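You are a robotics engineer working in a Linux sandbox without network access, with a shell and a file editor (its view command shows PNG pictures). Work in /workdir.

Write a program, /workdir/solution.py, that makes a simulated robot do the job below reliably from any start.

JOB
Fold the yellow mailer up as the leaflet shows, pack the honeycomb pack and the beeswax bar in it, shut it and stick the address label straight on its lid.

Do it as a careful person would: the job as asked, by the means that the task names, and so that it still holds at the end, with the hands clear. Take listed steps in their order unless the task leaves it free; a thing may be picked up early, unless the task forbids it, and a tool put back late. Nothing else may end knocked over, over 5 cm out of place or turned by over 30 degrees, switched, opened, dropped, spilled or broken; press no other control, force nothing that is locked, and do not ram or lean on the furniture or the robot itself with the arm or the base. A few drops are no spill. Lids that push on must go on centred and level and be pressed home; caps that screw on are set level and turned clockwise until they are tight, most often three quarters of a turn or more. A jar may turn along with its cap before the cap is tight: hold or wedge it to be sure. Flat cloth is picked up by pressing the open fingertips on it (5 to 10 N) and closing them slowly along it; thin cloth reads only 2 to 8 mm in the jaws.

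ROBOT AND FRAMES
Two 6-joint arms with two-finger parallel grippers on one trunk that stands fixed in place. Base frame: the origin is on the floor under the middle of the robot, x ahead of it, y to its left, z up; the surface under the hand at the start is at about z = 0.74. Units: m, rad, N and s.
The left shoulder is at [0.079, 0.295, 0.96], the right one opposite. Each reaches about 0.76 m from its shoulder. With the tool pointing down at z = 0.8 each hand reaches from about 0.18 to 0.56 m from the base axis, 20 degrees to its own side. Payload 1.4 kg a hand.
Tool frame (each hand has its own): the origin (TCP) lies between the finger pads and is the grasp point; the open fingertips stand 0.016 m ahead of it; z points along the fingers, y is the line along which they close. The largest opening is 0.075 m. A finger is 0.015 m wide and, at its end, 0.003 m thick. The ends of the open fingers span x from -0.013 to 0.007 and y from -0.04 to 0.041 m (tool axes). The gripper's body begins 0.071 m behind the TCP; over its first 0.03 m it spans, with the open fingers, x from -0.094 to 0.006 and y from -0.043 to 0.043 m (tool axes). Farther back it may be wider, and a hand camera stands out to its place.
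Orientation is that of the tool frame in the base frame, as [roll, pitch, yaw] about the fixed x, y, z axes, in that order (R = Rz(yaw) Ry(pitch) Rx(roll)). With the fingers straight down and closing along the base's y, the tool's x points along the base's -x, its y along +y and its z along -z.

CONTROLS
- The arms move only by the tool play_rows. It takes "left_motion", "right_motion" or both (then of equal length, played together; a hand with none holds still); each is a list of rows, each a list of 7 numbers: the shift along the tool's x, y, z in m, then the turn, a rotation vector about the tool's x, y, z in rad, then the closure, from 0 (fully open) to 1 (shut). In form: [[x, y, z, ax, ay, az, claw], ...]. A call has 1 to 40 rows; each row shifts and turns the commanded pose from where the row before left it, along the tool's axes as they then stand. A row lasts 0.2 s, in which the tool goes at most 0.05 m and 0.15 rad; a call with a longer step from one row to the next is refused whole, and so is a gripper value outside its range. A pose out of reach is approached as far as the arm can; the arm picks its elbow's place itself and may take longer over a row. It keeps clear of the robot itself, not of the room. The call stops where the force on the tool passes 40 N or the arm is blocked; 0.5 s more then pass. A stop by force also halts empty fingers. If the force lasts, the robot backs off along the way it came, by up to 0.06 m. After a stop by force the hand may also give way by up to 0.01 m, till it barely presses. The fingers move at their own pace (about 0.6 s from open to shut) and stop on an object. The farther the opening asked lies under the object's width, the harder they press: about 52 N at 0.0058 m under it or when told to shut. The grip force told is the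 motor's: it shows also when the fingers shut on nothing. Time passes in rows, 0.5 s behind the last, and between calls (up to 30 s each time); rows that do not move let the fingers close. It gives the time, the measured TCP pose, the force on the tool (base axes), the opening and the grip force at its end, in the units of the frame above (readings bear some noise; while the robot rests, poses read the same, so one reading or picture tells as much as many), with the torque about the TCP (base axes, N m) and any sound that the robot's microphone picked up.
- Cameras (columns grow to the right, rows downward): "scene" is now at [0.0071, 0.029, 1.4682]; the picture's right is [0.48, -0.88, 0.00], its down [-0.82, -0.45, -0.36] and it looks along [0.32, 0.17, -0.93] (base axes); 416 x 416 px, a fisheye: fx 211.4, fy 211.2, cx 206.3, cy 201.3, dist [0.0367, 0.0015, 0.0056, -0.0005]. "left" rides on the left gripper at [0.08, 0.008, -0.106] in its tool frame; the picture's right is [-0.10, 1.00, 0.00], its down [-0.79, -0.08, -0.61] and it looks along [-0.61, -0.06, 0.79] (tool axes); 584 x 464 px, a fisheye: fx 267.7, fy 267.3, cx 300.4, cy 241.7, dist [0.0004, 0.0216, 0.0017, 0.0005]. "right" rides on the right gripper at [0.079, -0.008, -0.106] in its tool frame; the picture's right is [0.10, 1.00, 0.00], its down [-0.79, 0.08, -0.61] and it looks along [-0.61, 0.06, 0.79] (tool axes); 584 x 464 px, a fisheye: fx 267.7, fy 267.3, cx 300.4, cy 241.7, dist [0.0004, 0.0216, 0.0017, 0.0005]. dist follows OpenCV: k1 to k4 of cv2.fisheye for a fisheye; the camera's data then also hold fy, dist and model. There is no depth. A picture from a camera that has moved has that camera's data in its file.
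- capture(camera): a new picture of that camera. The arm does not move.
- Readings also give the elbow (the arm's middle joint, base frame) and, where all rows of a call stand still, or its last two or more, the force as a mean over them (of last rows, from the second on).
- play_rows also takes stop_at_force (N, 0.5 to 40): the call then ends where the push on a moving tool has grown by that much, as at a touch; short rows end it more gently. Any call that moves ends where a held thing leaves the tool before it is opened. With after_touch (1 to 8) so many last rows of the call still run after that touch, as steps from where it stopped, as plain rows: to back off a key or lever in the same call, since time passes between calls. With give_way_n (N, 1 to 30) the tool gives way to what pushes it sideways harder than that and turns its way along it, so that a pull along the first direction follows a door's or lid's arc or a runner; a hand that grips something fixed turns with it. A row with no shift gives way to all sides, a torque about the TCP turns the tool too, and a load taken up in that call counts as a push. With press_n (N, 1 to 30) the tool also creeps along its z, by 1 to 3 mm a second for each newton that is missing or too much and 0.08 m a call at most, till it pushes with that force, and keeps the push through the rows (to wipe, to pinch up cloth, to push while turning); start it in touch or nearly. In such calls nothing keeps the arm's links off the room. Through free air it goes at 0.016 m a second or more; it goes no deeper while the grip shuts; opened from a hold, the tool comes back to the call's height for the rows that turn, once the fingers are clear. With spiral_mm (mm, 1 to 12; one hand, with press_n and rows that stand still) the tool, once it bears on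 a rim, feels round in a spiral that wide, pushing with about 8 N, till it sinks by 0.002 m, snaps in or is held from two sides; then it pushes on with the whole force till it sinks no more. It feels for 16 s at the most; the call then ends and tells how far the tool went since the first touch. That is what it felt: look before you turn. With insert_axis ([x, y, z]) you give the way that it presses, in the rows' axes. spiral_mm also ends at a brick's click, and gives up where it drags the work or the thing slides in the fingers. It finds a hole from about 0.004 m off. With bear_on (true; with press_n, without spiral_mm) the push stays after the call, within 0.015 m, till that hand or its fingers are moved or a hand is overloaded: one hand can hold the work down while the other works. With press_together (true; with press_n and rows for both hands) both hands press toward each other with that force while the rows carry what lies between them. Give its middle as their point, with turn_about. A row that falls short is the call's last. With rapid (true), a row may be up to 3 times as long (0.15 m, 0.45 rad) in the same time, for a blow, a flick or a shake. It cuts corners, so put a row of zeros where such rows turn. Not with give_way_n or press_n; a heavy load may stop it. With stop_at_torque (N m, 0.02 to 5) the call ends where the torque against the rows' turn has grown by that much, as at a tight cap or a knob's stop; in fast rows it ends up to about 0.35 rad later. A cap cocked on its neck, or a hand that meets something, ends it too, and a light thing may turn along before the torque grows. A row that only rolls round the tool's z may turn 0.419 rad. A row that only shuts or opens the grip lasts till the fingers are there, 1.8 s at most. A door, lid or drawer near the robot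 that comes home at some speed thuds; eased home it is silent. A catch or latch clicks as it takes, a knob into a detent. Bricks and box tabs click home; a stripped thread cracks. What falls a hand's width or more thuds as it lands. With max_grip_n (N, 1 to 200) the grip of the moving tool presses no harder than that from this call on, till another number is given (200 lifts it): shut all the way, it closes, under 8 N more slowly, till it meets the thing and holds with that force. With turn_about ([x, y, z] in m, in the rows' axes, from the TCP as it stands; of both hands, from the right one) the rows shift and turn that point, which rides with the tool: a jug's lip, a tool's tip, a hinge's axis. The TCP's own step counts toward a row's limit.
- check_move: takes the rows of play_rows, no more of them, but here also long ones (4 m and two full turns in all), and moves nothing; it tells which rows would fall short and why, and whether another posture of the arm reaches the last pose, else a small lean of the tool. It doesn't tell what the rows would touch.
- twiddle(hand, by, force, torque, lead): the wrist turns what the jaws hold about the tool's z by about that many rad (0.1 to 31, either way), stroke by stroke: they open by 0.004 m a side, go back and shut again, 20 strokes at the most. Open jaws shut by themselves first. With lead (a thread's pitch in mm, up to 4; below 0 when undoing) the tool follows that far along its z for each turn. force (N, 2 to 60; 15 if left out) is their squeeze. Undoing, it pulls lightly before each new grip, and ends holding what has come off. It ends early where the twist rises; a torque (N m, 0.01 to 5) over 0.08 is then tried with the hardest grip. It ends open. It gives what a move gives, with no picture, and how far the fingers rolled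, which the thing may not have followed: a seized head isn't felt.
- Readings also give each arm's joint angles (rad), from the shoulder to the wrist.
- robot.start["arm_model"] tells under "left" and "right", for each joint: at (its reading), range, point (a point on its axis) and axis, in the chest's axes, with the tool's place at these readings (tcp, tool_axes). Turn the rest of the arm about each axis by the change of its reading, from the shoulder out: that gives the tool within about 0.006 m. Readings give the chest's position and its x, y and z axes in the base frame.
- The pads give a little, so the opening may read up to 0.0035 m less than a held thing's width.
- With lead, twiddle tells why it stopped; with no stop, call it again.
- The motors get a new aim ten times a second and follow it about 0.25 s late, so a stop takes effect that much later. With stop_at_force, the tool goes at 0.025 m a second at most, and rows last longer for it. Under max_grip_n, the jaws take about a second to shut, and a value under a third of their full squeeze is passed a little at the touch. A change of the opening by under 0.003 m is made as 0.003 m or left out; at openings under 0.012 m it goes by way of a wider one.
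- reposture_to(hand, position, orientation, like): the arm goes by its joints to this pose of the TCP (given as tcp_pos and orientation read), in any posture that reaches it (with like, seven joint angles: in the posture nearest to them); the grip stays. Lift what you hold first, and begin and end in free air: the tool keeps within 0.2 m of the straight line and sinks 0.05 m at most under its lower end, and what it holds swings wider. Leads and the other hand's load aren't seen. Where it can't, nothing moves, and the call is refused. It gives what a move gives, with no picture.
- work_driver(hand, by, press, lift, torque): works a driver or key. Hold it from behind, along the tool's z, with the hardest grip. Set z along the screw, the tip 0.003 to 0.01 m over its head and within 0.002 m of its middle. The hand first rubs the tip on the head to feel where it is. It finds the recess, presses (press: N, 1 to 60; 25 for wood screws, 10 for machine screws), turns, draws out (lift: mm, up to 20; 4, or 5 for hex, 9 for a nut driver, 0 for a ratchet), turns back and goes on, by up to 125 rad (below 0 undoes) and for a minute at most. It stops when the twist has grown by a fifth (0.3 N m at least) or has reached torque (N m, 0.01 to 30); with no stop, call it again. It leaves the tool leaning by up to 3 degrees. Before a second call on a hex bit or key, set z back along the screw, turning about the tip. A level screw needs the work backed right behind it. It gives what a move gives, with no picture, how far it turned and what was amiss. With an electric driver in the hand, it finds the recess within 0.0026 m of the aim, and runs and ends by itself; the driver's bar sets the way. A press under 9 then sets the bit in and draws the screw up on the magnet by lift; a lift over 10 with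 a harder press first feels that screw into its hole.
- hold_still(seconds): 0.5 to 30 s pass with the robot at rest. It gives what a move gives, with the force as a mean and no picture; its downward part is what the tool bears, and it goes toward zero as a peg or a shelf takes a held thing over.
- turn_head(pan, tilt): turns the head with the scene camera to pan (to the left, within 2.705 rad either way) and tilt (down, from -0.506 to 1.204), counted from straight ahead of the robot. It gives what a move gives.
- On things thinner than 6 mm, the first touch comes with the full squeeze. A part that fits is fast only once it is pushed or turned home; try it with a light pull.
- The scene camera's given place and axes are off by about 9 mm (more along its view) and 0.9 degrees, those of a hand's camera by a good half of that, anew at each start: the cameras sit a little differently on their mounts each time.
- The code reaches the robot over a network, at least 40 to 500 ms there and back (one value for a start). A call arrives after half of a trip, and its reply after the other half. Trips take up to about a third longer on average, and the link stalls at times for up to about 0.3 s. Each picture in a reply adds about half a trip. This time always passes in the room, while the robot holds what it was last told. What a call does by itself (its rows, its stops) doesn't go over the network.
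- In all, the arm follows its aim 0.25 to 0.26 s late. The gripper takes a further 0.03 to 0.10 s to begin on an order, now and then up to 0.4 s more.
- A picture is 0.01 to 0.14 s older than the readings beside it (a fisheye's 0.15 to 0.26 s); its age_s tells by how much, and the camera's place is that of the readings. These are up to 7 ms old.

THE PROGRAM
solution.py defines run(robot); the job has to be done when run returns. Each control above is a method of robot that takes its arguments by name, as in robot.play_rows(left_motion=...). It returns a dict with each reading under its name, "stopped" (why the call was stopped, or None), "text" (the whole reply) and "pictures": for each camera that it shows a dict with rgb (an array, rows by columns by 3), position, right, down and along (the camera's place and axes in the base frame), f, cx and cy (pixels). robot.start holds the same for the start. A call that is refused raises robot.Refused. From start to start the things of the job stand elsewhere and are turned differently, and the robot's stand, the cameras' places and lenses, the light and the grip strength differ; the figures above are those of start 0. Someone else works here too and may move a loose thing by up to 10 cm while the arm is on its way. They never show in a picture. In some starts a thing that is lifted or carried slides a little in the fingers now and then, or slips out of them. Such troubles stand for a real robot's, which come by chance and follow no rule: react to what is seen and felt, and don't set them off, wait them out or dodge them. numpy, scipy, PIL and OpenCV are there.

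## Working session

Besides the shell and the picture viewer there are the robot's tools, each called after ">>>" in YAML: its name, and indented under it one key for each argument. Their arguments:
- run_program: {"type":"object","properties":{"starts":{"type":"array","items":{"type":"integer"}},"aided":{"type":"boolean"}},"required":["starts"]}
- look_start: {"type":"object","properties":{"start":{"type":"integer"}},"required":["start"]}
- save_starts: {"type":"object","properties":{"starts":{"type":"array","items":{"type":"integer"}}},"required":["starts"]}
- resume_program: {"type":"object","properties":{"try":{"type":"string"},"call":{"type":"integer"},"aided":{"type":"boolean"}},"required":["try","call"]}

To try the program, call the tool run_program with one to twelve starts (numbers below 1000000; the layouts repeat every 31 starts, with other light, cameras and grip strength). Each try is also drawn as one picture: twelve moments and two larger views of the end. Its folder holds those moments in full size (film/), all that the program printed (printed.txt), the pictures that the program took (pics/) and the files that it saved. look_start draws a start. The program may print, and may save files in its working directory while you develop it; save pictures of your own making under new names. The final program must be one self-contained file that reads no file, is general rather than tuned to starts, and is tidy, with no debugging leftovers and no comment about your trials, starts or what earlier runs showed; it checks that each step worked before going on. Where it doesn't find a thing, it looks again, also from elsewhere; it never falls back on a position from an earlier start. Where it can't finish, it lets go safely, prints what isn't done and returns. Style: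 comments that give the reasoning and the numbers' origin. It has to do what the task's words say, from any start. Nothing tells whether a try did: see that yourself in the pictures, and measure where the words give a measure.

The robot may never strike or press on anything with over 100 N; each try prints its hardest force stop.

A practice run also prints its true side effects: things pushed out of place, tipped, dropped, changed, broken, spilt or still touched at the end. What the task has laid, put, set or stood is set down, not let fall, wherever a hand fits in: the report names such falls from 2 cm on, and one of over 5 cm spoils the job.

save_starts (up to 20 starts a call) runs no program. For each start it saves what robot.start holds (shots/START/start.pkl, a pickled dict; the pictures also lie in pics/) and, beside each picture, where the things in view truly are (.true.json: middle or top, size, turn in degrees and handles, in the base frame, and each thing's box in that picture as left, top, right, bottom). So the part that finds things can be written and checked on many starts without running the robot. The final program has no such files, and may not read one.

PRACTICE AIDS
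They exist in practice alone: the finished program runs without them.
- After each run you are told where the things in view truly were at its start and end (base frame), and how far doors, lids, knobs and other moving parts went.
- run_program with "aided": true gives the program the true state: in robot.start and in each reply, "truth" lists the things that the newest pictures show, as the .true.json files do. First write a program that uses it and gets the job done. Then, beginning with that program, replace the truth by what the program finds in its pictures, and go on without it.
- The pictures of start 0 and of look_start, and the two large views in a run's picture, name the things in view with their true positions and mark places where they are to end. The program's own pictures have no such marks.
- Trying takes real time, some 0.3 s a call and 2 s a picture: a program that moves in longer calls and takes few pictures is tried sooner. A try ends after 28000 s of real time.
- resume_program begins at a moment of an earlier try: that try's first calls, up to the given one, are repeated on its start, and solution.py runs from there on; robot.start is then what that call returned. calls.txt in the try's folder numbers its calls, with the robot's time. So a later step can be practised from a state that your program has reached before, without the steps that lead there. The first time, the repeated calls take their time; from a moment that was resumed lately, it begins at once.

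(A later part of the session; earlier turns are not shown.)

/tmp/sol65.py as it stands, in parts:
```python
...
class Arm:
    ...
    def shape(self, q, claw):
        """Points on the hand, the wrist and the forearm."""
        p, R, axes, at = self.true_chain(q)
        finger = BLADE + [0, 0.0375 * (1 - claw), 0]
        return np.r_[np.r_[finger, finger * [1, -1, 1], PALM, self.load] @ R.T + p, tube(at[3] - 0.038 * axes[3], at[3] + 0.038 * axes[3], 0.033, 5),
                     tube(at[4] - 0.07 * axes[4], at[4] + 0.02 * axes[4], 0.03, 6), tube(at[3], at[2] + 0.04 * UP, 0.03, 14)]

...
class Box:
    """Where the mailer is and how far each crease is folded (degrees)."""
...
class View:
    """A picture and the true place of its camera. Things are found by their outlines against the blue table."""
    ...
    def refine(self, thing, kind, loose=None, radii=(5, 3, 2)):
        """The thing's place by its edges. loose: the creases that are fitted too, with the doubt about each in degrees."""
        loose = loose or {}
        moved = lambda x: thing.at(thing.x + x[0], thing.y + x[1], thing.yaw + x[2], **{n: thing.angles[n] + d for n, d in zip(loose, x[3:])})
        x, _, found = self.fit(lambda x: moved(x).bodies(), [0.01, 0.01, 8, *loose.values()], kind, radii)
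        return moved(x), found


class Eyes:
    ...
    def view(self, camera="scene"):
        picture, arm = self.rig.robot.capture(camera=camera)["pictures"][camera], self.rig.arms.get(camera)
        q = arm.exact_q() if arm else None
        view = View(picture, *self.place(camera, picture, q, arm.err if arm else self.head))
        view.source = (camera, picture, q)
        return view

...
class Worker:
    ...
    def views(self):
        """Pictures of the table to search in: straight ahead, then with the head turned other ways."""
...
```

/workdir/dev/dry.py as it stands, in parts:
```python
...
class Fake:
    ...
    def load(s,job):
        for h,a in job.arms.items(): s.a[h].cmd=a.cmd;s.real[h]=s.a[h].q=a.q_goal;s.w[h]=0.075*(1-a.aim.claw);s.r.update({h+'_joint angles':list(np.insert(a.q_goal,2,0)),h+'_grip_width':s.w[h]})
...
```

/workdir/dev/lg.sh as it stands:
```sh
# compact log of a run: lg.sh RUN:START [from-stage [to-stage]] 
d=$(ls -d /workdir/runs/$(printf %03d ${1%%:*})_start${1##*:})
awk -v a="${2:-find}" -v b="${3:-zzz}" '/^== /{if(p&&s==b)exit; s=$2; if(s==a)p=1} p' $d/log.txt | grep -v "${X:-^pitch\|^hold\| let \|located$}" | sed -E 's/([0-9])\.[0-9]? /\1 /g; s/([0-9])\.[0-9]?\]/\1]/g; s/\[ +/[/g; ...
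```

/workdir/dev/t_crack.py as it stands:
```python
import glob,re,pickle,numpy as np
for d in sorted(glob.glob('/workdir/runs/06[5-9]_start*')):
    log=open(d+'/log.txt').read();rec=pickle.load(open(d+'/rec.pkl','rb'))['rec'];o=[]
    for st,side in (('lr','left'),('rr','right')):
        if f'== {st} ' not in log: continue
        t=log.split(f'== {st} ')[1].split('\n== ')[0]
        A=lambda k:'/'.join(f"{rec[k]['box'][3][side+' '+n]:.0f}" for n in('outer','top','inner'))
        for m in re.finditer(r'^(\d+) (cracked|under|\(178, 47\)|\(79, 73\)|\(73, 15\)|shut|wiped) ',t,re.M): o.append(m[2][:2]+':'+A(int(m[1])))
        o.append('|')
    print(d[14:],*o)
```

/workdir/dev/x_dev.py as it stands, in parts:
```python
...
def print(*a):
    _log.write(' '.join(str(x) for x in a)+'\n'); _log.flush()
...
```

```bash
cd /workdir/dev; W=230 ./lg.sh 65:42 rw tuck | head -50; echo; W=200 ./lg.sh 65:40 rw lw | head -30
```

```text
== rw 909 422 1105
325 pinched l:[-54 56 163] lag[1 -2 3] F[-0 -0 1] w2 g57 M(-4,-2,0)
328 wing r:[65 56 133] lag[11 1 -2] F[3 5 3] w10 g2 M(-5,2,1) Rw=149
330 wing r:[142 58 135] lag[3 3 -0] F[-0 0 -0] M(-5,2,1) Rw=86
 states [5 0 -27 -37 -39]
 look (417,64,-90) err(4.5,1.5,-0.5) found0.87 moved(-5,2,1) Rt90/80 Ri90/99
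334 done M(-4,-2,0) back=90
== lw 950 436 1148
337 pinched r:[56 60 162] lag[1 1 2] F[1 -4 0] w2 g57 M(-1,-2,3) Rw=53
340 wing l:[-56 53 137] lag[-2 -1 1] F[-1 -4 1] M(-2,1,2) Lw=167 Rw=48
342 wing l:[-137 55 137] lag[1 -0 1] F[1 -4 -0] M(-1,1,2) Lw=97
 states [5 0 -27 -35 -34]
 look (420,61,-88) err(4.8,3.2,-0.5) found0.83 moved(-1,1,1) Rw90/69 Rt90/80 Ri90/99
346 done M(-5,-3,0) Rw=69
== tuck 991 450 1197
349 touch r:[99 7 53] lag[4 2 1] F[-0 1 0] w0 g44 M(-5,-3,1)
350 press r:[128 -7 24] lag[34 -12 -25] F[-0 0 1] w0 g44 M(-5,-3,1)
351 more r:[144 -15 11] lag[49 -20 -38] F[-0 -0 1] w0 g43 M(-5,-3,1)
354 pinched l:[-45 57 206] lag[-0 -1 1] F[-0 -2 0] w2 g57 M(-5,-3,1)
355 tuck 78 l:[-44 26 181] lag[0 -2 0] F[-0 -2 3] w2 g57 M(-3,9,0) lid=5 tuck=72
 look (430,61,-88) err(4.3,3.0,0.1) found0.87 moved(-5,7,0) Rw90/69 Rt90/80 Ri90/99
362 done M(-4,-3,-0) lid=1 tuck=38

== rw 895 390 1085
301 pinched l:[-55 57 160] lag[-0 -1 0] F[0 0 2] w2 g58 M(-4,-2,-0)
304 wing r:[56 56 137] lag[2 1 1] F[1 1 1] w10 g1 M(-2,0,0) Rw=165
306 wing r:[139 57 134] lag[0 2 -1] F[-0 4 -1] M(-3,0,0) Rw=96
 states [5 0 -32 -40 -44]
 look (392,68,-91) err(1.9,1.0,0.3) found0.89 moved(-3,-0,-0) Rt90/80 Ri90/99
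310 done M(-2,-1,-0) front=89
== lw 939 404 1135
313 pinched r:[55 58 161] lag[0 -0 1] F[0 -1 0] w2 g58 M(-2,-1,0)
316 wing l:[-56 55 134] lag[-2 -0 -1] F[-3 2 2] w10 g1 M(-3,1,-0) Lw=167
318 wing l:[-140 54 134] lag[-1 -0 -1] F[2 -4 -0] M(-3,1,-0) Lw=98
 states [5 0 -28 -34 -33]
 look (394,70,-91) err(2.8,1.7,-0.0) found0.91 moved(-3,1,-0) Rt90/80 Ri90/99
322 done M(-3,-2,0)
```

```bash
cd /workdir/dev; cat p_see.py
```

```text
# A raster over the table, on which pictures and shapes are compared: rows run along x, columns along y.
CELL = 0.0025
CORNER = np.array([0.05, -0.85])
RASTER = np.stack(np.meshgrid(np.arange(400), np.arange(680), indexing="ij"), -1) * CELL + CORNER


def cells(xy):
    """Column and row of places on the table."""
    return ((xy - CORNER) / CELL)[..., ::-1]


def fill(shapes):
    """The cells inside some convex shapes, each given by points on the table."""
    mask = np.zeros(RASTER.shape[:2], np.uint8)
    for shape in shapes:
        cv2.fillConvexPoly(mask, cv2.convexHull(np.int32(cells(shape[:, :2]) * 16)), 1, shift=4)
    return mask > 0


def distance(mask):
    return np.minimum(cv2.distanceTransform(np.uint8(~mask), cv2.DIST_L2, 5) * CELL, 9)


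def grown(mask, by):
    return distance(mask) <= by


def warmth(rgb):
    return (rgb[..., 0] - rgb[..., 2]) / (rgb.sum(-1) + 30)


class View:
    """A picture and the true place of its camera. Things are found by their outlines against the blue table."""

    def __init__(self, picture, p, R):
        self.lens, self.p, self.R = picture, p, R
        rgb = cv2.GaussianBlur(picture["rgb"].astype(np.float32), (0, 0), 0.7)
        # The bluest pixels are the table's; giving it one colour takes the camera's cast and brightness out.
        # The warmth is then -0.13 for the table, -0.05 to 0 for grey and white, and 0.22 for yellow.
        warm = warmth(rgb)
        rgb *= [105, 130, 160] / np.median(rgb[warm < np.percentile(warm, 2) + 0.03], axis=0)
        warm, light = warmth(rgb), rgb.mean(-1)
        # Only white is bright in all three colours. A closing takes out the label's print, which would pass for its edge.
        self.warm, self.paper = warm, cv2.morphologyEx(rgb.min(-1), cv2.MORPH_CLOSE, cv2.getStructuringElement(cv2.MORPH_ELLIPSE, (7, 7)))
        table, yellow = (warm < -0.085) & (light < 190), warm > 0.1
        kinds = {"yellow": (yellow, table), "pale": (~table & (light > 105), table), "dark": (~table & ~yellow & (light < 125), table),
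                 "white": (self.paper > 165, self.paper < 155)}
        # 1 where a pixel has the colour of that kind of thing, -1 where it has that of its background
        self.signs = {kind: np.float32(inside) - outside for kind, (inside, outside) in kinds.items()}
        # Inside the box all is yellow, but the goods are some 40 levels brighter than the shade right beside them.
        self.signs["bright"] = np.clip((light - cv2.GaussianBlur(light, (0, 0), 3.5)) / 15, -1, 1)
        self.maps = {}

    def project(self, points):
        d = (points - self.p) @ self.R
        r = np.hypot(d[..., 0], d[..., 1]) + 1e-9
        angle = np.arctan2(r, d[..., 2])
        scale = angle * np.polyval([*self.lens["dist"][::-1], 1], angle ** 2) / r
        return d[..., :2] * scale[..., None] * [self.lens["f"], self.lens["fy"]] + [self.lens["cx"], self.lens["cy"]]

    def shadow(self, points):
        """Where the rays through some points meet the table."""
        d = points - self.p
        return self.p[:2] + d[..., :2] * (TABLE - self.p[2]) / np.minimum(d[..., 2:], -0.01)

    def pixels(self, image, uv):
        return cv2.remap(image, np.float32(uv), None, cv2.INTER_LINEAR)

    def map(self, kind):
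        if kind not in self.maps:
            self.maps[kind] = self.pixels(self.signs[kind], self.project(np.dstack([RASTER, np.full(RASTER.shape[:2], TABLE)])))
        return self.maps[kind]

    def covers(self, *things):
        """The cells of the raster that some things hide from this camera."""
        return fill(self.shadow(body) for thing in things for body in thing.bodies())

    def agreement(self, box):
        """The area of yellow less that of the table within the mailer's silhouette, in square cm."""
        return self.map("yellow")[self.covers(box)].sum() * CELL ** 2 * 1e4

    def misses(self, thing):
        """How much of the table shows well inside a thing's silhouette, in square cm. Hands in the way do not count."""
        return np.sum(self.map("yellow")[~grown(~self.covers(thing), 0.008)] < -0.5) * CELL ** 2 * 1e4

    def match(self, thing, kind, reach, turns, blind=False, instead=-1):
        """Slide and turn a thing's silhouette to where it is filled and has background all round: the thing there, and a score up to 1.
        The blind cells count as background instead (-1), or not at all (0)."""
        pad = int(reach / CELL)
        signs = np.pad(np.where(blind, np.float32(instead), self.map(kind)), pad)
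        best = (-1, thing)
        for turn in turns:
            inside = self.covers(thing.at(thing.x, thing.y, thing.yaw + turn))
            if not inside.any():
                continue
            near = grown(inside, 0.012)
            col, row, width, height = cv2.boundingRect(np.uint8(near))
            template = (inside / inside.sum() - (near & ~inside) / (near & ~inside).sum())[row:row + height, col:col + width]
            scores = cv2.matchTemplate(signs[row:row + height + 2 * pad, col:col + width + 2 * pad], np.float32(template / 2), cv2.TM_CCORR)
            _, score, _, (dy, dx) = cv2.minMaxLoc(scores)
            if score > best[0]:
                best = (score, thing.at(thing.x + (dx - pad) * CELL, thing.y + (dy - pad) * CELL, thing.yaw + turn))
        return best[1], best[0]

    def outline(self, bodies):
        """Points on the silhouette of some convex bodies, as mixtures of their corners, and the outward normals in the picture."""
        corners = np.vstack(bodies)
        flat, uv = self.shadow(corners), self.project(corners)
        firsts = np.cumsum([0] + [len(body) for body in bodies])
        hulls = [a + cv2.convexHull(np.float32(flat[a:b] * 1000), returnPoints=False)[:, 0] for a, b in zip(firsts, firsts[1:])]
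        tail, head = np.concatenate(hulls), np.concatenate([np.roll(hull, -1) for hull in hulls])
        side = (flat[head] - flat[tail]) @ [[0, -1], [1, 0]]
        side /= np.linalg.norm(side, axis=1, keepdims=True) + 1e-12
        counts = np.minimum(np.linalg.norm(uv[head] - uv[tail], axis=1) // 3, 30).astype(int)
        edge = np.repeat(np.arange(len(tail)), counts)
        mix = np.zeros((len(edge), len(corners)))
        mix[range(len(edge)), head[edge]] = along = np.concatenate([(np.arange(n) + 0.5) / max(n, 1) for n in counts])
        mix[range(len(edge)), tail[edge]] = 1 - along
        points = mix @ corners
        # a point counts where no other body lies within three pixels of it
        beyond = self.shadow(points) + side[edge] * 3 * np.linalg.norm(points - self.p, axis=1, keepdims=True) / self.lens["f"]
        outside = beyond @ side.T > np.sum(flat[tail] * side, 1)
        free = np.logical_or.reduceat(outside, np.cumsum([0] + [len(hull) for hull in hulls[:-1]]), axis=1).all(1)
        at = self.project(points)
        normal = (self.project(points + 1e-3 * (corners[head] - corners[tail])[edge]) - at) @ [[0, 1], [-1, 0]]
        return mix[free], at[free], (normal / np.linalg.norm(normal, axis=1, keepdims=True))[free]

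    def edges(self, at, normal, kind, radius):
        """Along each normal, how far off the step from the thing's colour to its background lies, and whether there is one."""
        steps = np.arange(-radius - 3, radius + 3.1, 0.5)
        uv = at[:, None] + steps[:, None] * normal[:, None]
        # shade and shadows change the warmth little; only the white label is better told by its brightness
        value, sign = self.pixels(self.paper if kind == "white" else self.warm, uv), self.pixels(self.signs[kind], uv)
        slope = (value[:, 4:-8] - value[:, 8:-4]) * (1 - 0.5 * np.abs(steps[6:-6]) / radius)
        slope *= (sign[:, 1:-11] > 0.5) & (sign[:, 11:-1] < -0.5)
        k = slope.argmax(1)
        window = value[np.arange(len(k))[:, None], k[:, None] + np.arange(13)]
        # the edge lies where a sharp step would hold the same amount of the thing's colour
        share = (window - window[:, -1:]) / np.maximum(window[:, :1] - window[:, -1:], 1e-6)
        return steps[k] + (np.clip(share, 0, 1).sum(1) - 0.5) / 2, slope.max(1) > 0

    def fit(self, make, spread, kind, radii):
        """Fit the bodies make(x) to the picture, with x expected about 0 within spread. Gives x, its information
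        matrix, and the part of the outline that was found where the fit puts it."""
        spread = np.r_[spread, 0.5]
        x, H, found = np.zeros(len(spread)), np.eye(len(spread)), 0.0
        for radius in radii:
            mix, at, normal = self.outline(make(x[:-1] * spread[:-1]))
            if len(at) == 0:
                break
            off, seen = self.edges(at, normal, kind, radius)
            # the last unknown is a bias in pixels, by which blur and shading move all edges outward
            J = [np.sum((self.project(mix @ np.vstack(make(((x + dx) * spread)[:-1]))) - at) * normal, 1) / 0.01 for dx in np.eye(len(x))[:-1] * 0.01]
            J = np.c_[np.transpose(J), np.full(len(at), spread[-1])][seen]
            off, step = off[seen] - x[-1] * spread[-1], np.zeros(len(x))
            for scale in np.geomspace(radius, max(radius / 6, 0.6), 6):
                weight = 1 / (1 + ((off - J @ step) / scale) ** 2) ** 2
                H = J.T @ (J * weight[:, None]) + np.eye(len(x))
                step = np.linalg.solve(H, J.T @ (off * weight) - x)
            x, found = x + step, np.sum(np.abs(off - J @ step) < 1.5) / len(at)
        return (x * spread)[:-1], np.linalg.inv((np.linalg.inv(H) * np.outer(spread, spread))[:-1, :-1]), found

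    def refine(self, thing, kind, loose=None, radii=(5, 3, 2)):
        """The thing's place by its edges. loose: the creases that are fitted too, with the doubt about each in degrees."""
        loose = loose or {}
        moved = lambda x: thing.at(thing.x + x[0], thing.y + x[1], thing.yaw + x[2], **{n: thing.angles[n] + d for n, d in zip(loose, x[3:])})
        x, _, found = self.fit(lambda x: moved(x).bodies(), [0.01, 0.01, 8, *loose.values()], kind, radii)
        return moved(x), found


class Eyes:
    """Takes pictures, and learns from the flat blank where the cameras and the hands truly are."""

    # The errors to expect. Of an arm: joint offsets, turn and shift of its foot, turn and shift of its camera.
    ARM = np.repeat([0.03, 0.02, 0.003, 0.008, 0.004], [6, 3, 3, 3, 3])
    HEAD = np.array([0.012, 0.012, 0.012, 0.006, 0.006, 0.009])
    # what that leaves unexplained in one picture: sag and play of the joints
    PLAY = np.repeat([0.002, 0.0007], 3)

    def __init__(self, rig):
        self.rig = rig
        self.head = np.zeros(6)
        self.blanks, self.sights = [], []

    def place(self, camera, picture, q, err):
        """The camera's true place and axes, for given errors."""
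        p, R = np.array(picture["position"]), Rotation.from_matrix(np.c_[picture["right"], picture["down"], picture["along"]]).as_matrix()
        if camera == "scene":
            return p + R @ err[3:], R @ rot(err[:3])
        arm = self.rig.arms[camera]
        (p0, R0), (p1, R1) = arm.chain(q)[:2], arm.true_chain(q, err)[:2]
        return p1 + R1 @ (R0.T @ (p - p0) + err[15:]), R1 @ rot(err[12:15]) @ R0.T @ R

    def view(self, camera="scene"):
        picture, arm = self.rig.robot.capture(camera=camera)["pictures"][camera], self.rig.arms.get(camera)
        q = arm.exact_q() if arm else None
        view = View(picture, *self.place(camera, picture, q, arm.err if arm else self.head))
        view.source = (camera, picture, q)
        return view

    def sight(self, view):
        """Note where a camera stands as told by the newest blank's outline. Tells whether the blank was seen well."""
        blank = self.blanks[-1]
        seen, _ = view.match(blank, "yellow", 0.04, range(-9, 10, 3))
        bodies = seen.bodies()
        # to turn and shift the camera is to move the blank the other way
        x, H, found = view.fit(lambda x: [(body - view.p - x[3:]) @ rot(x[:3]) + view.p for body in bodies],
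                               np.repeat([0.04, 0.012], 3), "yellow", (20, 12, 7, 4, 2, 2))
        good = found > 0.3
        if good:
            weights = np.linalg.cholesky(np.linalg.inv(np.linalg.inv(H) * 4 + np.diag(self.PLAY ** 2))).T
            self.sights.append((view.source, len(self.blanks) - 1, seen, view.p + x[3:], rot(x[:3]) @ view.R, weights))
        return good

    def calibrate(self):
        """The errors of both arms and the head's camera, and the blank's places, that explain all sights best."""
        spread = np.r_[self.ARM, self.ARM, self.HEAD, [0.03, 0.03, 3] * len(self.blanks)]
        start = np.r_[np.zeros(42), np.ravel([(b.x, b.y, b.yaw) for b in self.blanks])]

        def misfit(x):
            v = start + x * spread
            errors, out = dict(left=v[:18], right=v[18:36], scene=v[36:42]), [x]
            for (camera, picture, q), k, seen, p, R, weights in self.sights:
                blank = Box(*v[42 + 3 * k:45 + 3 * k])
                p1, R1 = self.place(camera, picture, q, errors[camera])
                out.append(weights @ np.r_[rotvec(seen.R @ blank.R.T @ R1 @ R.T), seen.p(*blank.local(p1)) - p])
            return np.concatenate(out)

        # the problem is nearly linear, so one Jacobian serves; reweighting keeps a bad sight from pulling
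        x = (np.r_[self.rig.arms["left"].err, self.rig.arms["right"].err, self.head, start[42:]] - start) / spread
        off = misfit(x)
        J = np.transpose([(misfit(x + dx) - off) / 0.01 for dx in np.eye(len(x)) * 0.01])
        for turn in range(8):
            weight = np.r_[np.ones(len(x)), np.repeat(1 / (1 + np.mean(off[len(x):].reshape(-1, 6) ** 2, 1) * (turn > 1) / 4), 6)]
            x = x - np.linalg.solve(J.T @ (J * weight[:, None]), J.T @ (off * weight))
            off = misfit(x)
        v = start + x * spread
        self.rig.arms["left"].err, self.rig.arms["right"].err, self.head = v[:18], v[18:36], v[36:42]
        self.blanks = [Box(*pose) for pose in v[42:].reshape(-1, 3)]
        self.res = off[len(v):].reshape(-1, 6)  # dev
```

```bash
cd /workdir/runs; for d in 064_start* 065_start*; do echo "$d $(awk '/^== /{s=$2} /look/{ if(s=="rw"||s=="lw"||s=="pack"||s=="rr"||s=="rfe") {match($0,/err\([^)]*\)/); a[s]=substr($0,RSTART+3,RLENGTH-3)}} /wing r.*Rw=1/{match($0,/Rw=[0-9]+/); w=substr($0,RSTART,RLENGTH); match($0,/lag\[[^]]*\]/); l=substr($0,RSTART,RLENGTH)} /wing l.*Lw=1/{match($0,/Lw=[0-9]+/); w2=substr($0,RSTART,RLENGTH); match($0,/lag\[[^]]*\]/); l2=substr($0,RSTART,RLENGTH)} END{print a["rfe"],a["rr"],a["pack"],a["rw"],a["lw"],w,l,w2,l2}' $d/log.txt)"; done
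```

```text
064_start101 (-0.4,-0.4,-0.2) (-0.4,-0.1,-0.5) (1.5,-0.2,0.0)      
064_start146 (0.2,-0.5,0.2) (1.0,0.4,-0.3) (0.6,0.6,-0.2) (-0.2,-0.1,0.1) (-0.4,-0.4,0.1) Rw=165 lag[2.4 0.8 0.8] Lw=163 lag[-5.2  0.6 -1.1]
064_start15 (-0.6,0.2,-0.2) (0.4,2.1,0.2) (3.3,2.8,0.4) (2.5,1.7,-0.3) (2.9,2.1,0.7) Rw=164 lag[3.2 1.5 0. ] Lw=168 lag[-2.7 -0.1  2.1]
064_start17 (-0.1,-0.7,-0.2) (2.7,0.1,-0.1) (2.7,0.1,-0.2) (1.6,0.4,-0.1) (2.1,0.2,0.2) Rw=164 lag[ 4.5 -1.1 -0.5] Lw=166 lag[-2.3 -0.7  1.1]
064_start21 (1.1,0.3,0.3) (0.1,1.4,-0.0) (1.1,0.0,0.6) (0.8,-0.5,0.3) (0.3,-0.3,0.8) Rw=166 lag[ 2.9  1.1 -0.8] Lw=166 lag[-0.5  0.4  2.5]
064_start213 (0.8,-0.8,-0.4) (-0.3,1.1,-0.5) (1.6,1.3,-0.8) (0.3,0.3,-0.7) (-0.6,1.5,-0.4) Rw=167 lag[ 0.9 -0.2  0.7] Lw=166 lag[-2.5 -1.7  1.2]
064_start23 (-0.3,-0.1,0.5)        
064_start312 (-0.2,0.9,0.4) (1.4,2.4,-0.0) (2.2,2.9,-0.1) (0.6,2.3,-0.1) (-0.1,2.8,0.1) Rw=164 lag[ 4.  -2.2  2. ] Lw=166 lag[-4.4 -2.   2.8]
064_start40 (1.0,-0.9,-0.5) (0.4,0.7,0.1) (3.8,1.5,-0.2)      
064_start419 (0.8,0.3,0.6) (1.9,2.2,0.3) (1.7,2.2,0.3) (-0.1,1.6,0.6) (0.1,1.9,0.6) Rw=166 lag[ 1.8 -0.6  1.7] Lw=166 lag[-1.8 -0.7 -0.5]
064_start42 (1.0,0.4,-0.0) (-0.1,2.8,0.4) (4.6,2.5,0.2) (3.4,2.0,0.5) (3.7,2.9,0.3) Rw=158 lag[4.5 0.3 0.1] Lw=168 lag[-1.6 -0.4 -0.8]
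064_start44 (0.1,-0.9,-0.4) (0.7,0.3,-1.3) (2.4,1.6,-1.3) (1.6,1.4,-0.7) (0.5,1.3,-0.5) Rw=164 lag[ 1.9 -1.7  1.8] Lw=167 lag[-2.8  0.1 -0.4]
065_start101 (-0.1,0.5,0.3) (-0.9,-0.4,-0.5) (1.1,1.6,0.4) (-0.3,0.5,0.2) (1.1,1.2,0.3) Rw=165 lag[ 1.5 -0.2  0.5] Lw=166 lag[-2.3  1.  -2.6]
065_start15 (-0.2,0.3,0.2) (0.1,1.6,-0.4) (2.2,2.3,0.2) (0.2,1.9,-0.2) (1.5,2.4,0.4) Rw=163 lag[5.1 1.6 1.3] Lw=169 lag[1.1 0.6 1. ]
065_start23 (-0.2,-0.9,0.2) (0.2,0.7,-0.5) (0.7,0.8,-0.5) (0.1,0.9,-0.6) (0.1,0.7,-0.5) Rw=164 lag[ 2.3 -2.7  2.9] Lw=162 lag[-8.3 -1.8 -2.3]
065_start32 (-0.2,0.1,-0.0) (2.3,1.8,-0.3) (3.2,2.1,-0.5) (1.1,2.1,-0.2) (1.9,2.2,-0.9) Rw=162 lag[ 5.   2.2 -0.5] Lw=166 lag[-4.6 -1.6  0.1]
065_start33 (0.0,0.4,0.4) (0.1,2.1,0.5) (2.6,1.2,-0.0) (1.2,1.6,-0.1) (1.2,1.3,0.0) Rw=166 lag[ 0.6  0.2 -0.2] Lw=166 lag[-3.   0.3  1.4]
065_start35 (-0.8,-0.6,0.9) (1.2,0.1,0.4) (3.1,-0.0,0.8) (1.4,-1.2,1.3) (1.4,-0.1,1.2) Rw=164 lag[3.4 0.8 0. ] Lw=165 lag[-2.5  0.6 -1. ]
065_start40 (1.0,0.1,-0.0) (0.9,1.5,0.5) (3.5,2.0,0.1) (1.9,1.0,0.3) (2.8,1.7,-0.0) Rw=165 lag[2.8 1.  1.2] Lw=167 lag[-2.3 -0.  -1.2]
065_start42 (0.8,0.1,0.1) (0.5,1.9,0.0) (4.3,1.8,0.1) (4.5,1.5,-0.5) (4.8,3.2,-0.5) Rw=149 lag[11.9  1.4 -2.1] Lw=167 lag[-2.1 -1.8  1. ]
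065_start47 (-0.2,0.5,-0.1) (1.8,1.2,-0.6) (1.7,1.0,-0.7) (-0.1,1.3,-0.6) (0.7,1.3,0.1) Rw=163 lag[ 4.4 -0.3  0.6] Lw=166 lag[-3.4 -0.8  1. ]
065_start53 (0.2,-0.4,-0.0) (0.0,0.4,-0.6) (1.1,1.0,-0.6) (0.1,-0.5,-0.4) (0.1,-0.3,0.0) Rw=165 lag[3.4 1.7 4.8] Lw=164 lag[-5.2  0.4  3.4]
065_start58 (0.7,0.4,0.0) (-1.4,1.8,-0.6) (0.2,1.4,0.0) (0.6,2.1,-0.0) (1.0,2.0,-0.4) Rw=166 lag[ 2.3 -0.   0.5] Lw=167 lag[-2.3 -1.  -0.3]
065_start61 (0.3,-0.6,-0.3) (0.6,1.1,-0.1) (2.7,1.1,-0.5) (1.9,1.0,-0.3) (1.2,0.8,-0.1) Rw=166 lag[1.2 0.8 0. ] Lw=167 lag[-0.6  1.   1.5]
```

```bash
cd /workdir/dev; cat lib.py | head -40; cat > /tmp/r.py <<'E'
import pickle,numpy as np
d=pickle.load(open('/workdir/runs/065_start42/rec.pkl','rb'))
for i in range(328,347):
    r=d['rec'][i];b=r['box'];print(i,r['tag'],np.round([b[0]*1000,b[1]*1000,b[2]],1),{k:round(b[3][k]) for k in('right wing','left wing','lid','back','tuck')},{h:round(w*1000,1) for h,w in r['w'].items()})
E
python3 /tmp/r.py; sed -n 1,30p view.py
```

```text
import pickle,json,glob,sys,time,numpy as np,cv2
from PIL import Image
for _f in('p_core.py','p_box.py','p_see.py','p_plan.py'): exec(compile(open('/workdir/dev/'+_f).read(),_f,'exec'))
from util import sheet,truth,start,load
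np.set_printoptions(precision=1,suppress=True,linewidth=170)
def rawview(p): return View(p,np.array(p['position']),Rotation.from_matrix(np.c_[p['right'],p['down'],p['along']]).as_matrix())
def draw(v,*things,k=2,crop=None):
    im=cv2.resize(v.lens['rgb'],None,fx=k,fy=k,interpolation=cv2.INTER_CUBIC)
    for t in things:
        mix,at,n=v.outline(t.bodies())
        for a in at: cv2.circle(im,tuple(np.int32(((a+.5)*k-.5)*16)),12,(255,0,0),-1,cv2.LINE_AA,4)
    return im if crop is None else im[crop[1]*k:crop[3]*k,crop[0]*k:crop[2]*k]
def wrap(a,m=360): return (a+m/2)%m-m/2
328 rw [416.3  63.9 -89.2] {'right wing': 149, 'left wing': 0, 'lid': 0, 'back': 90, 'tuck': 0} {'left': 2.2, 'right': 10.4}
329 rw [416.3  64.  -89.2] {'right wing': 149, 'left wing': 0, 'lid': 0, 'back': 90, 'tuck': 0} {'left': 2.2, 'right': 10.3}
330 rw [416.5  63.7 -89.8] {'right wing': 86, 'left wing': 0, 'lid': 0, 'back': 90, 'tuck': 0} {'left': 2.2, 'right': 54.6}
331 rw [416.5  63.7 -89.8] {'right wing': 86, 'left wing': 0, 'lid': 0, 'back': 90, 'tuck': 0} {'left': 25.2, 'right': 54.6}
332 rw [416.5  63.5 -89.8] {'right wing': 86, 'left wing': 0, 'lid': 0, 'back': 90, 'tuck': 0} {'left': 25.2, 'right': 54.6}
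333 rw [416.8  63.6 -90. ] {'right wing': 86, 'left wing': 0, 'lid': 0, 'back': 90, 'tuck': 0} {'left': 0.0, 'right': 54.6}
334 rw [416.9  64.2 -89.5] {'right wing': 86, 'left wing': 0, 'lid': 0, 'back': 90, 'tuck': 0} {'left': 0.0, 'right': 0.0}
335 lw [416.8  63.6 -90. ] {'right wing': 86, 'left wing': 0, 'lid': 0, 'back': 90, 'tuck': 0} {'left': 0.0, 'right': 40.0}
336 lw [416.8  63.6 -90. ] {'right wing': 86, 'left wing': 0, 'lid': 0, 'back': 90, 'tuck': 0} {'left': 0.0, 'right': 40.0}
337 lw [416.8  60.8 -87. ] {'right wing': 53, 'left wing': 0, 'lid': 0, 'back': 90, 'tuck': 0} {'left': 0.0, 'right': 2.7}
338 lw [417.   61.  -87.2] {'right wing': 52, 'left wing': 0, 'lid': 0, 'back': 90, 'tuck': 0} {'left': 34.0, 'right': 2.7}
339 lw [417.1  61.1 -87.2] {'right wing': 52, 'left wing': 0, 'lid': 0, 'back': 90, 'tuck': 0} {'left': 34.0, 'right': 2.7}
340 lw [419.8  61.3 -88.4] {'right wing': 48, 'left wing': 167, 'lid': 0, 'back': 90, 'tuck': 0} {'left': 10.2, 'right': 2.6}
341 lw [419.9  61.2 -88.4] {'right wing': 48, 'left wing': 167, 'lid': 0, 'back': 90, 'tuck': 0} {'left': 10.2, 'right': 2.5}
342 lw [419.9  61.2 -88.3] {'right wing': 47, 'left wing': 97, 'lid': 0, 'back': 90, 'tuck': 0} {'left': 55.3, 'right': 2.5}
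343 lw [419.9  61.2 -88.3] {'right wing': 69, 'left wing': 97, 'lid': 0, 'back': 90, 'tuck': 0} {'left': 55.3, 'right': 24.5}
344 lw [419.9  61.2 -88.4] {'right wing': 69, 'left wing': 97, 'lid': 0, 'back': 90, 'tuck': 0} {'left': 55.3, 'right': 24.5}
345 lw [420.   61.1 -88.3] {'right wing': 69, 'left wing': 97, 'lid': 0, 'back': 90, 'tuck': 0} {'left': 0.0, 'right': 24.5}
346 lw [419.9  61.2 -88.5] {'right wing': 69, 'left wing': 97, 'lid': 0, 'back': 90, 'tuck': 0} {'left': 0.0, 'right': 0.0}
"""offline: clearance check and drawing of recorded states (list of dict(q={h:q},w={h:w},box=(x,y,yaw,angles),tag))"""
import sys,pickle,numpy as np,cv2
from scipy.spatial import cKDTree,ConvexHull
G={}
exec(open('/workdir/dev/p_core.py').read()+open('/workdir/dev/p_box.py').read(),G)
def bx(x,y,z): return np.array([[a,b,c] for a in x for b in y for c in z],float)
def cyl(a,b,r):
    a=np.array(a,float);b=np.array(b,float);d=(b-a)/np.linalg.norm(b-a);u=np.cross(d,[.3,.5,.8]);u/=np.linalg.norm(u);v=np.cross(d,u)
    c=np.array([r*(np.cos(t)*u+np.sin(t)*v) for t in np.arange(8)*np.pi/4]);return np.r_[a+c,b+c]
F1=np.array([[6,0,16],[6,3,16],[-6,0,16],[-6,3,16],[6,0,-55],[6,22,-55],[-60,0,-35],[-60,24,-35],[-60,0,-55],[-60,28,-55]],float)
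F2=np.array([[6,0,-55],[6,22,-55],[-60,0,-35],[-60,24,-35],[-100,0,-45],[-100,28,-45],[-100,0,-71],[-100,28,-71],[6,0,-71],[6,22,-71]],float)
def cloud(V,d):
    H=ConvexHull(V);o=[]
    for s in H.simplices:
        a,b,c=V[s];n=int(max(np.linalg.norm(b-a),np.linalg.norm(c-a),np.linalg.norm(c-b))/d)+1
        o+=[a+(b-a)*i/n+(c-a)*j/n for i in range(n+1) for j in range(n+1-i)]
    o=np.array(o);return o[np.unique(np.round(o/(d*.7)),axis=0,return_index=True)[1]]
FIX=lambda s:[bx((-94,6),(-43,43),(-101,-71)),cyl((-44,0,-101),(-44,0,-200),33),cyl((-10,0,-100),(80,8*s,-122),9),bx((68,98),(8*s-15,8*s+15),(-136,-104))]
FC=np.r_[cloud(F1,4),F1,cloud(F2,7)];XC={s:np.vstack([cloud(V,8) for V in FIX(s)]) for s in(1,-1)}
def hand(arm,q,w,cl=False):
    p,R,ax,pt=arm.true_chain(q);s=1 if arm.name=='left' else -1;T=lambda V:p*1000+V@R.T;pt=pt*1000
    fg=lambda V:[T((V+[0,w*500,0])*[1,k,1]) for k in(1,-1)]
    links=[cyl(pt[3]-ax[3]*38,pt[3]+ax[3]*38,33),cyl(pt[4]-ax[4]*70,pt[4]+ax[4]*20,30),cyl(pt[3],pt[2]+(pt[3]-pt[2])*.05+[0,0,40],30),cyl(pt[1],pt[2],32)]
    if cl:
        L=[a+(b-a)*t for V in links[:3] for a,b in zip(V[:8],V[8:]) for t in np.linspace(0,1,10)]
        return np.vstack(fg(FC)+[T(XC[s]),L])
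    return fg(F1)+fg(F2)+[T(V) for V in FIX(s)]+links
def panels(box):
    fr=box.frames();o={}
    for n,(_,_,_,P) in G['PANELS'].items():
```

```bash
cd /workdir/dev; cat > t_wing.py <<'E'
from lib import *
for d in sorted(glob.glob('/workdir/runs/06[45]_start*')):
    V=pickle.load(open(d+'/views.pkl','rb'));o=[]
    for tag in('rw','lw','tuck'):
        vs=[v for v in V if v['tag']==tag and v['lens']['rgb'].shape[0]==416]
        if not vs: continue
        v=vs[-1];view=View(v['lens'],v['p'],v['R']);b=Box(*v['belief']);T=v['true'][3]
        loose={n:8 for n,a in b.angles.items() if a}
        f,found=view.refine(b,'yellow',loose)
        l2={n:20 for n in loose if 'wing' in n}
        g,_=view.refine(f,'yellow',{**loose,**l2},(8,5,3,2))
        o.append(tag+' '+' '.join(f"{f.angles[n]:.0f},{g.angles[n]:.0f}/{T[n]:.0f}" for n in('right wing','left wing') if b.angles[n]))
    print(d[-12:],' | '.join(o))
E
python3 t_wing.py
```

```text
064_start101 
064_start146 rw 93,93/97 | lw 93,93/97 99,101/95 | tuck 94,94/97 98,100/95
/064_start15 rw 94,94/96 | lw 91,91/86 99,104/98 | tuck 92,92/86 99,102/98
/064_start17 rw 94,94/95 | lw 94,94/92 100,104/97 | tuck 95,95/92 100,104/97
/064_start21 rw 95,95/96 | lw 96,99/96 98,102/96 | tuck 97,97/96 98,101/96
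064_start213 rw 94,94/98 | lw 96,96/98 99,102/97 | tuck 98,98/98 98,101/97
/064_start23 
064_start312 rw 93,93/95 | lw 95,95/95 98,103/96 | tuck 94,94/95 97,104/96
/064_start40 
064_start419 rw 96,96/97 | lw 96,96/97 98,101/97 | tuck 95,95/97 94,103/97
/064_start42 rw 93,93/92 | lw 89,87/83 99,104/98 | tuck 89,89/83 93,106/98
/064_start44 rw 96,96/94 | lw 95,95/94 90,106/97 | tuck 95,95/94 96,103/97
065_start101 rw 95,96/96 | lw 96,96/96 98,100/97 | tuck 96,96/96 98,101/96
/065_start15 rw 95,95/96 | lw 94,94/93 99,107/99 | tuck 94,94/93 100,104/99
/065_start23 rw 90,90/96 | lw 90,90/96 99,101/94 | tuck 90,90/96 94,98/94
/065_start32 rw 94,94/94 | lw 88,87/81 98,100/96 | tuck 88,87/81 98,100/96
/065_start33 rw 94,94/96 | lw 93,93/96 99,103/97 | tuck 94,94/95 98,104/97
/065_start35 rw 94,94/96 | lw 94,94/92 98,100/96 | tuck 94,94/92 98,100/96
/065_start40 rw 96,96/96 | lw 92,92/96 99,103/98 | tuck 94,94/96 98,103/98
/065_start42 rw 91,91/86 | lw 82,77/69 99,103/97 | tuck 82,77/69 98,105/97
/065_start47 rw 96,96/95 | lw 96,96/95 98,102/97 | tuck 96,96/94 98,103/96
/065_start53 rw 94,94/96 | lw 95,95/96 97,98/95 | tuck 95,95/96 97,97/95
/065_start58 rw 96,96/96 | lw 94,95/96 98,100/97 | tuck 94,94/96 97,100/97
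/065_start61 rw 93,93/96 | lw 95,95/96 99,102/97 | tuck 97,97/96 99,102/97
```

```bash
cd /workdir/dev; python3 t_crack.py 2>&1 | tail -30 | cut -c1-220; grep -h " soft " ../runs/065_start*/log.txt | cut -c1-130; grep -h -A1 "touch r:\[9" ../runs/065_start*/log.txt | grep "touch r:\[9" | awk 'NR%2==0' | cut -c1-100
```

```text
065_start101 cr:5/26/15 un:0/6/-0 (1:3/40/13 (7:65/75/12 (7:89/98/58 sh:90/76/104 wi:90/81/100 | cr:1/-0/-0 cr:2/30/19 un:-0/6/2 (1:11/39/16 (7:90/34/11 (7:90/99/56 sh:90/71/109 wi:90/83/97 |
065_start15 cr:1/32/18 un:-0/7/2 (1:10/36/17 (7:90/35/12 (7:90/99/55 sh:90/73/107 wi:90/83/98 | cr:3/31/16 un:-0/7/-1 (1:5/45/14 (7:82/54/11 (7:90/99/58 sh:90/73/107 wi:90/81/100 |
065_start23 cr:7/21/15 un:-0/3/-2 (1:0/5/-0 (7:0/5/-0 (7:0/5/-0 sh:0/5/-0 cr:8/23/14 un:-0/5/-1 (1:1/33/14 (7:62/78/11 (7:88/73/88 sh:90/73/107 wi:90/79/101 sh:90/78/102 wi:90/79/101 sh:90/78/102 wi:90/80/100 | cr:0/0/-0
065_start32 cr:4/28/16 un:-0/6/0 (1:9/38/14 (7:76/58/13 (7:90/98/55 sh:90/71/109 wi:90/82/98 | cr:1/-1/-1 cr:2/31/16 un:-0/8/0 (1:4/44/14 (7:72/67/12 (7:90/99/56 sh:90/77/103 wi:90/82/98 |
065_start33 cr:0/-0/0 cr:2/30/18 un:-0/8/2 (1:9/36/17 (7:78/56/15 (7:90/99/58 sh:90/75/106 wi:90/83/97 | cr:-0/29/23 un:-0/8/6 (1:10/35/21 (7:90/40/16 (7:90/99/57 sh:90/77/103 wi:90/84/96 |
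065_start35 cr:4/28/16 un:-0/5/-1 (1:8/35/14 (7:79/56/11 (7:90/99/59 sh:90/69/111 wi:90/80/100 | cr:2/30/16 un:-0/7/1 (1:5/46/15 (7:86/49/10 (7:90/99/56 sh:90/76/104 wi:90/81/99 |
065_start40 cr:1/-1/-0 cr:3/32/18 un:-0/10/4 (1:11/36/18 (7:90/37/13 (7:90/99/54 sh:90/69/111 wi:90/81/99 | cr:1/31/20 un:-0/8/4 (1:10/39/17 (7:90/40/14 (7:90/99/59 sh:90/70/110 wi:90/74/106 sh:90/77/103 wi:90/81/100 |
065_start42 cr:3/32/16 un:-0/7/0 (1:9/38/15 (7:90/40/10 (7:90/99/54 sh:90/68/112 wi:90/83/97 | cr:5/24/15 un:-0/5/-2 (1:1/43/14 (7:61/82/11 (7:88/76/85 sh:90/67/113 wi:90/77/103 sh:90/77/103 wi:90/78/103 sh:90/78/103 wi:
065_start47 cr:5/27/16 un:-0/5/-1 (1:2/43/14 (7:90/39/8 (7:90/99/55 sh:90/78/102 wi:90/81/100 | cr:1/-1/-1 cr:0/14/4 un:-0/7/3 (1:6/40/18 (7:90/36/12 (7:90/99/55 sh:90/74/106 wi:90/80/100 |
065_start53 cr:8/24/15 un:-0/5/-2 (1:0/7/0 (7:0/7/0 (7:0/7/0 sh:0/7/0 cr:10/25/14 un:-0/6/-1 (1:2/45/13 (7:60/80/10 (7:88/70/87 sh:90/69/111 wi:90/79/101 sh:90/79/102 wi:90/80/101 sh:90/80/101 wi:90/80/100 | cr:0/-0/0 cr
065_start58 cr:2/31/18 un:-0/8/2 (1:8/36/17 (7:90/34/12 (7:90/99/55 sh:90/81/100 wi:90/82/98 | cr:3/28/16 un:-0/5/-1 (1:2/44/15 (7:90/37/8 (7:89/98/55 sh:90/68/112 wi:90/83/98 |
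065_start61 cr:1/-0/-0 cr:1/32/22 un:-0/7/4 (1:11/34/20 (7:90/32/14 (7:90/99/54 sh:90/69/111 wi:90/82/98 | cr:1/32/20 un:-0/8/3 (1:7/40/18 (7:90/45/15 (7:90/99/59 sh:90/72/108 wi:90/81/100 |
383 soft l:[ -4.9 -29.   69.3] lag[ 0.1 -0.7 -2. ] F[-0.5  2.   3.6] w0.0 g42 lid=81 tuck=57
358 soft l:[ -5.1 -29.5  70.5] lag[-0.1 -1.2 -0.8] F[0.7 2.5 2.5] w0.0 g43 M(-2,-3,0) lid=81 tuck=60
360 soft l:[-12.4 -31.3  69.1] lag[-7.4 -3.  -2.2] F[-0.3  2.4  2.1] w0.0 g38 lid=82 tuck=58
356 soft l:[ 7.6 25.9 91.3] lag[12.6 54.2 20.1] F[-3.1  6.2 12.3] w0.0 g35 M(-3,-3,1) lid=33 tuck=57 Rw=86 Rt=94 Ri=86
364 soft l:[ -9.3 -31.6  72.7] lag[-4.3 -3.3  1.4] F[-1.  -0.3  3.1] w0.0 g42 M(-2,-2,-0) lid=79 tuck=58
344 soft l:[ -8.6 -27.9  70.3] lag[-3.6  0.4 -0.9] F[-1.3  0.4  3.6] w0.0 g39 M(-1,0,-1) lid=81 tuck=58 Rt=88
355 soft l:[ -9.2 -30.   70.8] lag[-4.2 -1.7 -0.4] F[-1.3  0.5  3.7] w0.0 g41 M(-3,-2,0) lid=80 tuck=59
416 soft l:[11.6 22.7 90.8] lag[16.6 51.  19.6] F[-1.1  9.3 12.9] w0.0 g44 M(-4,-5,-0) lid=33 tuck=61 Rw=86 Rt=94 Ri=87
335 soft l:[ -6.9 -30.7  73.6] lag[-1.9 -2.4  2.4] F[-0.7 -0.   3.7] w0.0 g40 M(-1,-2,0) lid=79 tuck=60
403 soft l:[ -9.1 -31.2  76.1] lag[-4.1 -2.9  4.9] F[-0.5  0.1  3.2] w0.0 g42 lid=77 tuck=57
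369 soft l:[ -6.1 -28.4  71.7] lag[-1.1 -0.2  0.4] F[-0.3  1.4  3. ] w0.0 g47 M(-2,-2,-0) lid=80 tuck=58
382 soft l:[ -5.3 -28.6  72.1] lag[-0.3 -0.3  0.8] F[-0.8 -0.5  3.2] w0.0 g37 M(-2,-1,0) lid=80 tuck=57
368 touch r:[93.1  4.2 56.3] lag[-1.4 -0.8  4.3] F[ 4.4 -1.2  8.7] w0.0 g41
343 touch r:[94.6  5.8 58.1] lag[0.1 0.8 6.1] F[ 3.9 -2.  11.1] w0.0 g43 M(-2,-3,0)
345 touch r:[93.4  2.2 58.5] lag[-1.1 -2.8  6.5] F[ 2.1 -0.   8.3] w0.0 g36
341 touch r:[93.2  5.4 58.2] lag[-1.3  0.4  6.2] F[ 4.2 -0.9  9.6] w0.0 g38 M(-2,-3,1)
349 touch r:[92.   3.2 57.8] lag[-2.5 -1.8  5.8] F[ 4.2 -0.3 11.1] w0.0 g43 M(-2,-2,-0)
329 touch r:[93.4  4.1 59. ] lag[-1.1 -0.9  3. ] F[ 2.3 -0.9  7.1] w0.0 g39 M(-1,0,-1)
340 touch r:[93.6  4.7 58.5] lag[-0.9 -0.3  6.5] F[ 2.3 -0.9  8.4] w0.0 g43 M(-2,-2,0)
365 touch r:[98.3  7.6 52.7] lag[3.8 2.6 0.7] F[ 1.1 -0.4  1.5] w0.0 g44 M(-5,-3,1)
389 touch r:[98.3  6.6 52.6] lag[3.8 1.6 0.6] F[ 0.2 -0.9  0.9] w0.0 g44 M(-4,-6,0) back=90 lid=5 tu
304 touch r:[94.2  2.6 57.8] lag[-0.3 -2.4  5.8] F[ 3.3 -1.6  8.1] w0.0 g37 M(-1,-2,0)
372 touch r:[95.6  6.3 59. ] lag[1.1 1.3 7. ] F[ 1.1 -1.3  5.4] w0.0 g39
339 touch r:[93.8  2.1 56.6] lag[-0.7 -2.9  4.6] F[ 3.9 -0.3  9.2] w0.0 g44 M(-1,-2,-0)
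352 touch r:[91.4  5.9 59.2] lag[-3.1  0.9  7.2] F[ 4.6 -2.1 11.7] w0.0 g39 M(-2,-1,0) Ri=98
```

```bash
cd /workdir/dev; W=200 ./lg.sh 65:32 close close | head -50; grep -h " soft " ../runs/064_start{15,42}/log.txt | cut -c1-130
```

```text
== close 1024 437 1204
341 touch r:[93 5 58] lag[-1 0 6] F[4 -0 9] M(-2,-3,1)
342 press r:[96 3 54] lag[1 -1 -1] F[3 -0 22] M(-2,-3,1)
close (-5, 25)
345 lead (26, 85) 0 felt 84 l:[-7 -27 150] lag[-2 1 1] F[0 1 5] r:[96 3 54] lag[1 -1 -2] F[2 -0 22] M(-2,-3,1) back=91 lid=25 tuck=82
346 lead (27, 92) -1 felt 90 l:[-8 -27 145] lag[-3 0 1] F[1 0 5] r:[96 3 54] lag[1 -1 -2] F[2 0 23] M(-2,-3,1) lid=27 tuck=88
347 lead (28, 99) -1 felt 95 l:[-8 -27 140] lag[-3 0 2] F[-0 -1 5] r:[96 3 54] lag[1 -1 -2] F[2 -0 22] M(-2,-3,1) tuck=94
348 lead (29, 105) -0 felt 103 l:[-8 -25 135] lag[-3 0 1] F[-0 -2 6] r:[96 3 54] lag[1 -1 -2] F[2 -0 23] M(-2,-3,1) lid=28 tuck=103 Rw=84
356 soft l:[7 25 91] lag[12 54 20] F[-3 6 12] M(-3,-3,1) lid=33 tuck=57 Rw=86 Rt=94 Ri=86
361 lead (49.199999999999996, 68) 0 felt 67 l:[-6 -61 120] lag[-1 1 2] F[0 0 2] r:[95 3 53] lag[0 -1 -2] F[0 -0 22] M(-3,-6,2) lid=47 tuck=69 Rw=89
362 lead (50, 80) -1 felt 78 l:[-7 -58 111] lag[-2 1 2] F[-1 -4 1] r:[95 3 53] lag[0 -1 -2] F[1 -0 21] M(-3,-6,2) lid=49 tuck=80
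363 lead (51, 92) -1 felt 91 l:[-7 -53 104] lag[-2 2 3] F[-1 -5 1] w72 g1 r:[95 3 53] lag[0 -1 -2] F[1 -0 21] M(-3,-6,2) lid=51 tuck=93
364 lead (52, 105) -2 felt 103 l:[-7 -47 97] lag[-2 2 2] F[-2 -6 1] w72 g1 r:[95 3 53] lag[0 -1 -2] F[1 0 21] M(-3,-6,2) lid=53 tuck=106
365 lead (53, 113) -2 felt 111 l:[-7 -43 93] lag[-2 2 2] F[-2 -6 2] w72 g2 r:[95 3 53] lag[0 -1 -2] F[1 0 21] M(-3,-5,2) lid=54 tuck=114
366 lead (55, 117) -2 felt 115 l:[-7 -42 88] lag[-2 1 2] F[-1 -5 2] w72 g2 r:[95 3 53] lag[0 -1 -2] F[1 -0 21] M(-3,-5,2) lid=57 tuck=118
367 lead (60, 118) -2 felt 118 l:[-8 -41 81] lag[-3 3 3] F[-0 -3 3] w72 g1 r:[95 3 53] lag[0 -1 -2] F[1 0 21] M(-3,-5,2) lid=61 tuck=123
368 lead (65, 119) -3 felt 118 l:[-7 -43 71] lag[-2 3 2] F[-0 -3 3] w72 g2 r:[95 3 53] lag[0 -1 -2] F[1 -0 21] M(-3,-5,2) back=89 lid=66
369 lead (69, 119) -3 felt 119 l:[-7 -43 64] lag[-2 3 2] F[-1 -4 3] w72 g2 r:[95 3 53] lag[0 -1 -2] F[1 -0 21] M(-3,-5,2) lid=70
370 cupped l:[-7 -37 65] lag[-2 10 3] F[0 -0 2] w55 g3 M(-3,-3,1) lid=68 tuck=128
371 down l:[-5 10 70] lag[-0 7 3] F[1 1 3] w72 g1 M(-4,-4,1) lid=72 tuck=102
374 home l:[-9 -1 58] lag[-4 -0 -2] F[-0 1 5] M(-7,-10,1) back=91 lid=87 tuck=92
shut? 327.3468 120.805176
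 look (393,77,-86) err(2.2,2.7,-0.7) found0.90 moved(-2,-3,1)
377 done M(-2,-3,1)
396 soft l:[ -7.7 -26.1  74.1] lag[-2.7  2.2  2.8] F[-0.7  1.4  4.3] w0.0 g44 M(-3,-2,0) lid=78 tuck=59 Rw=89 Rt=87 Ri=92
332 soft l:[ -5.  -26.4  71. ] lag[ 0.   1.9 -0.3] F[-0.4 -0.   2.3] w0.0 g42 M(-4,-82,5) lid=21 tuck=62
```

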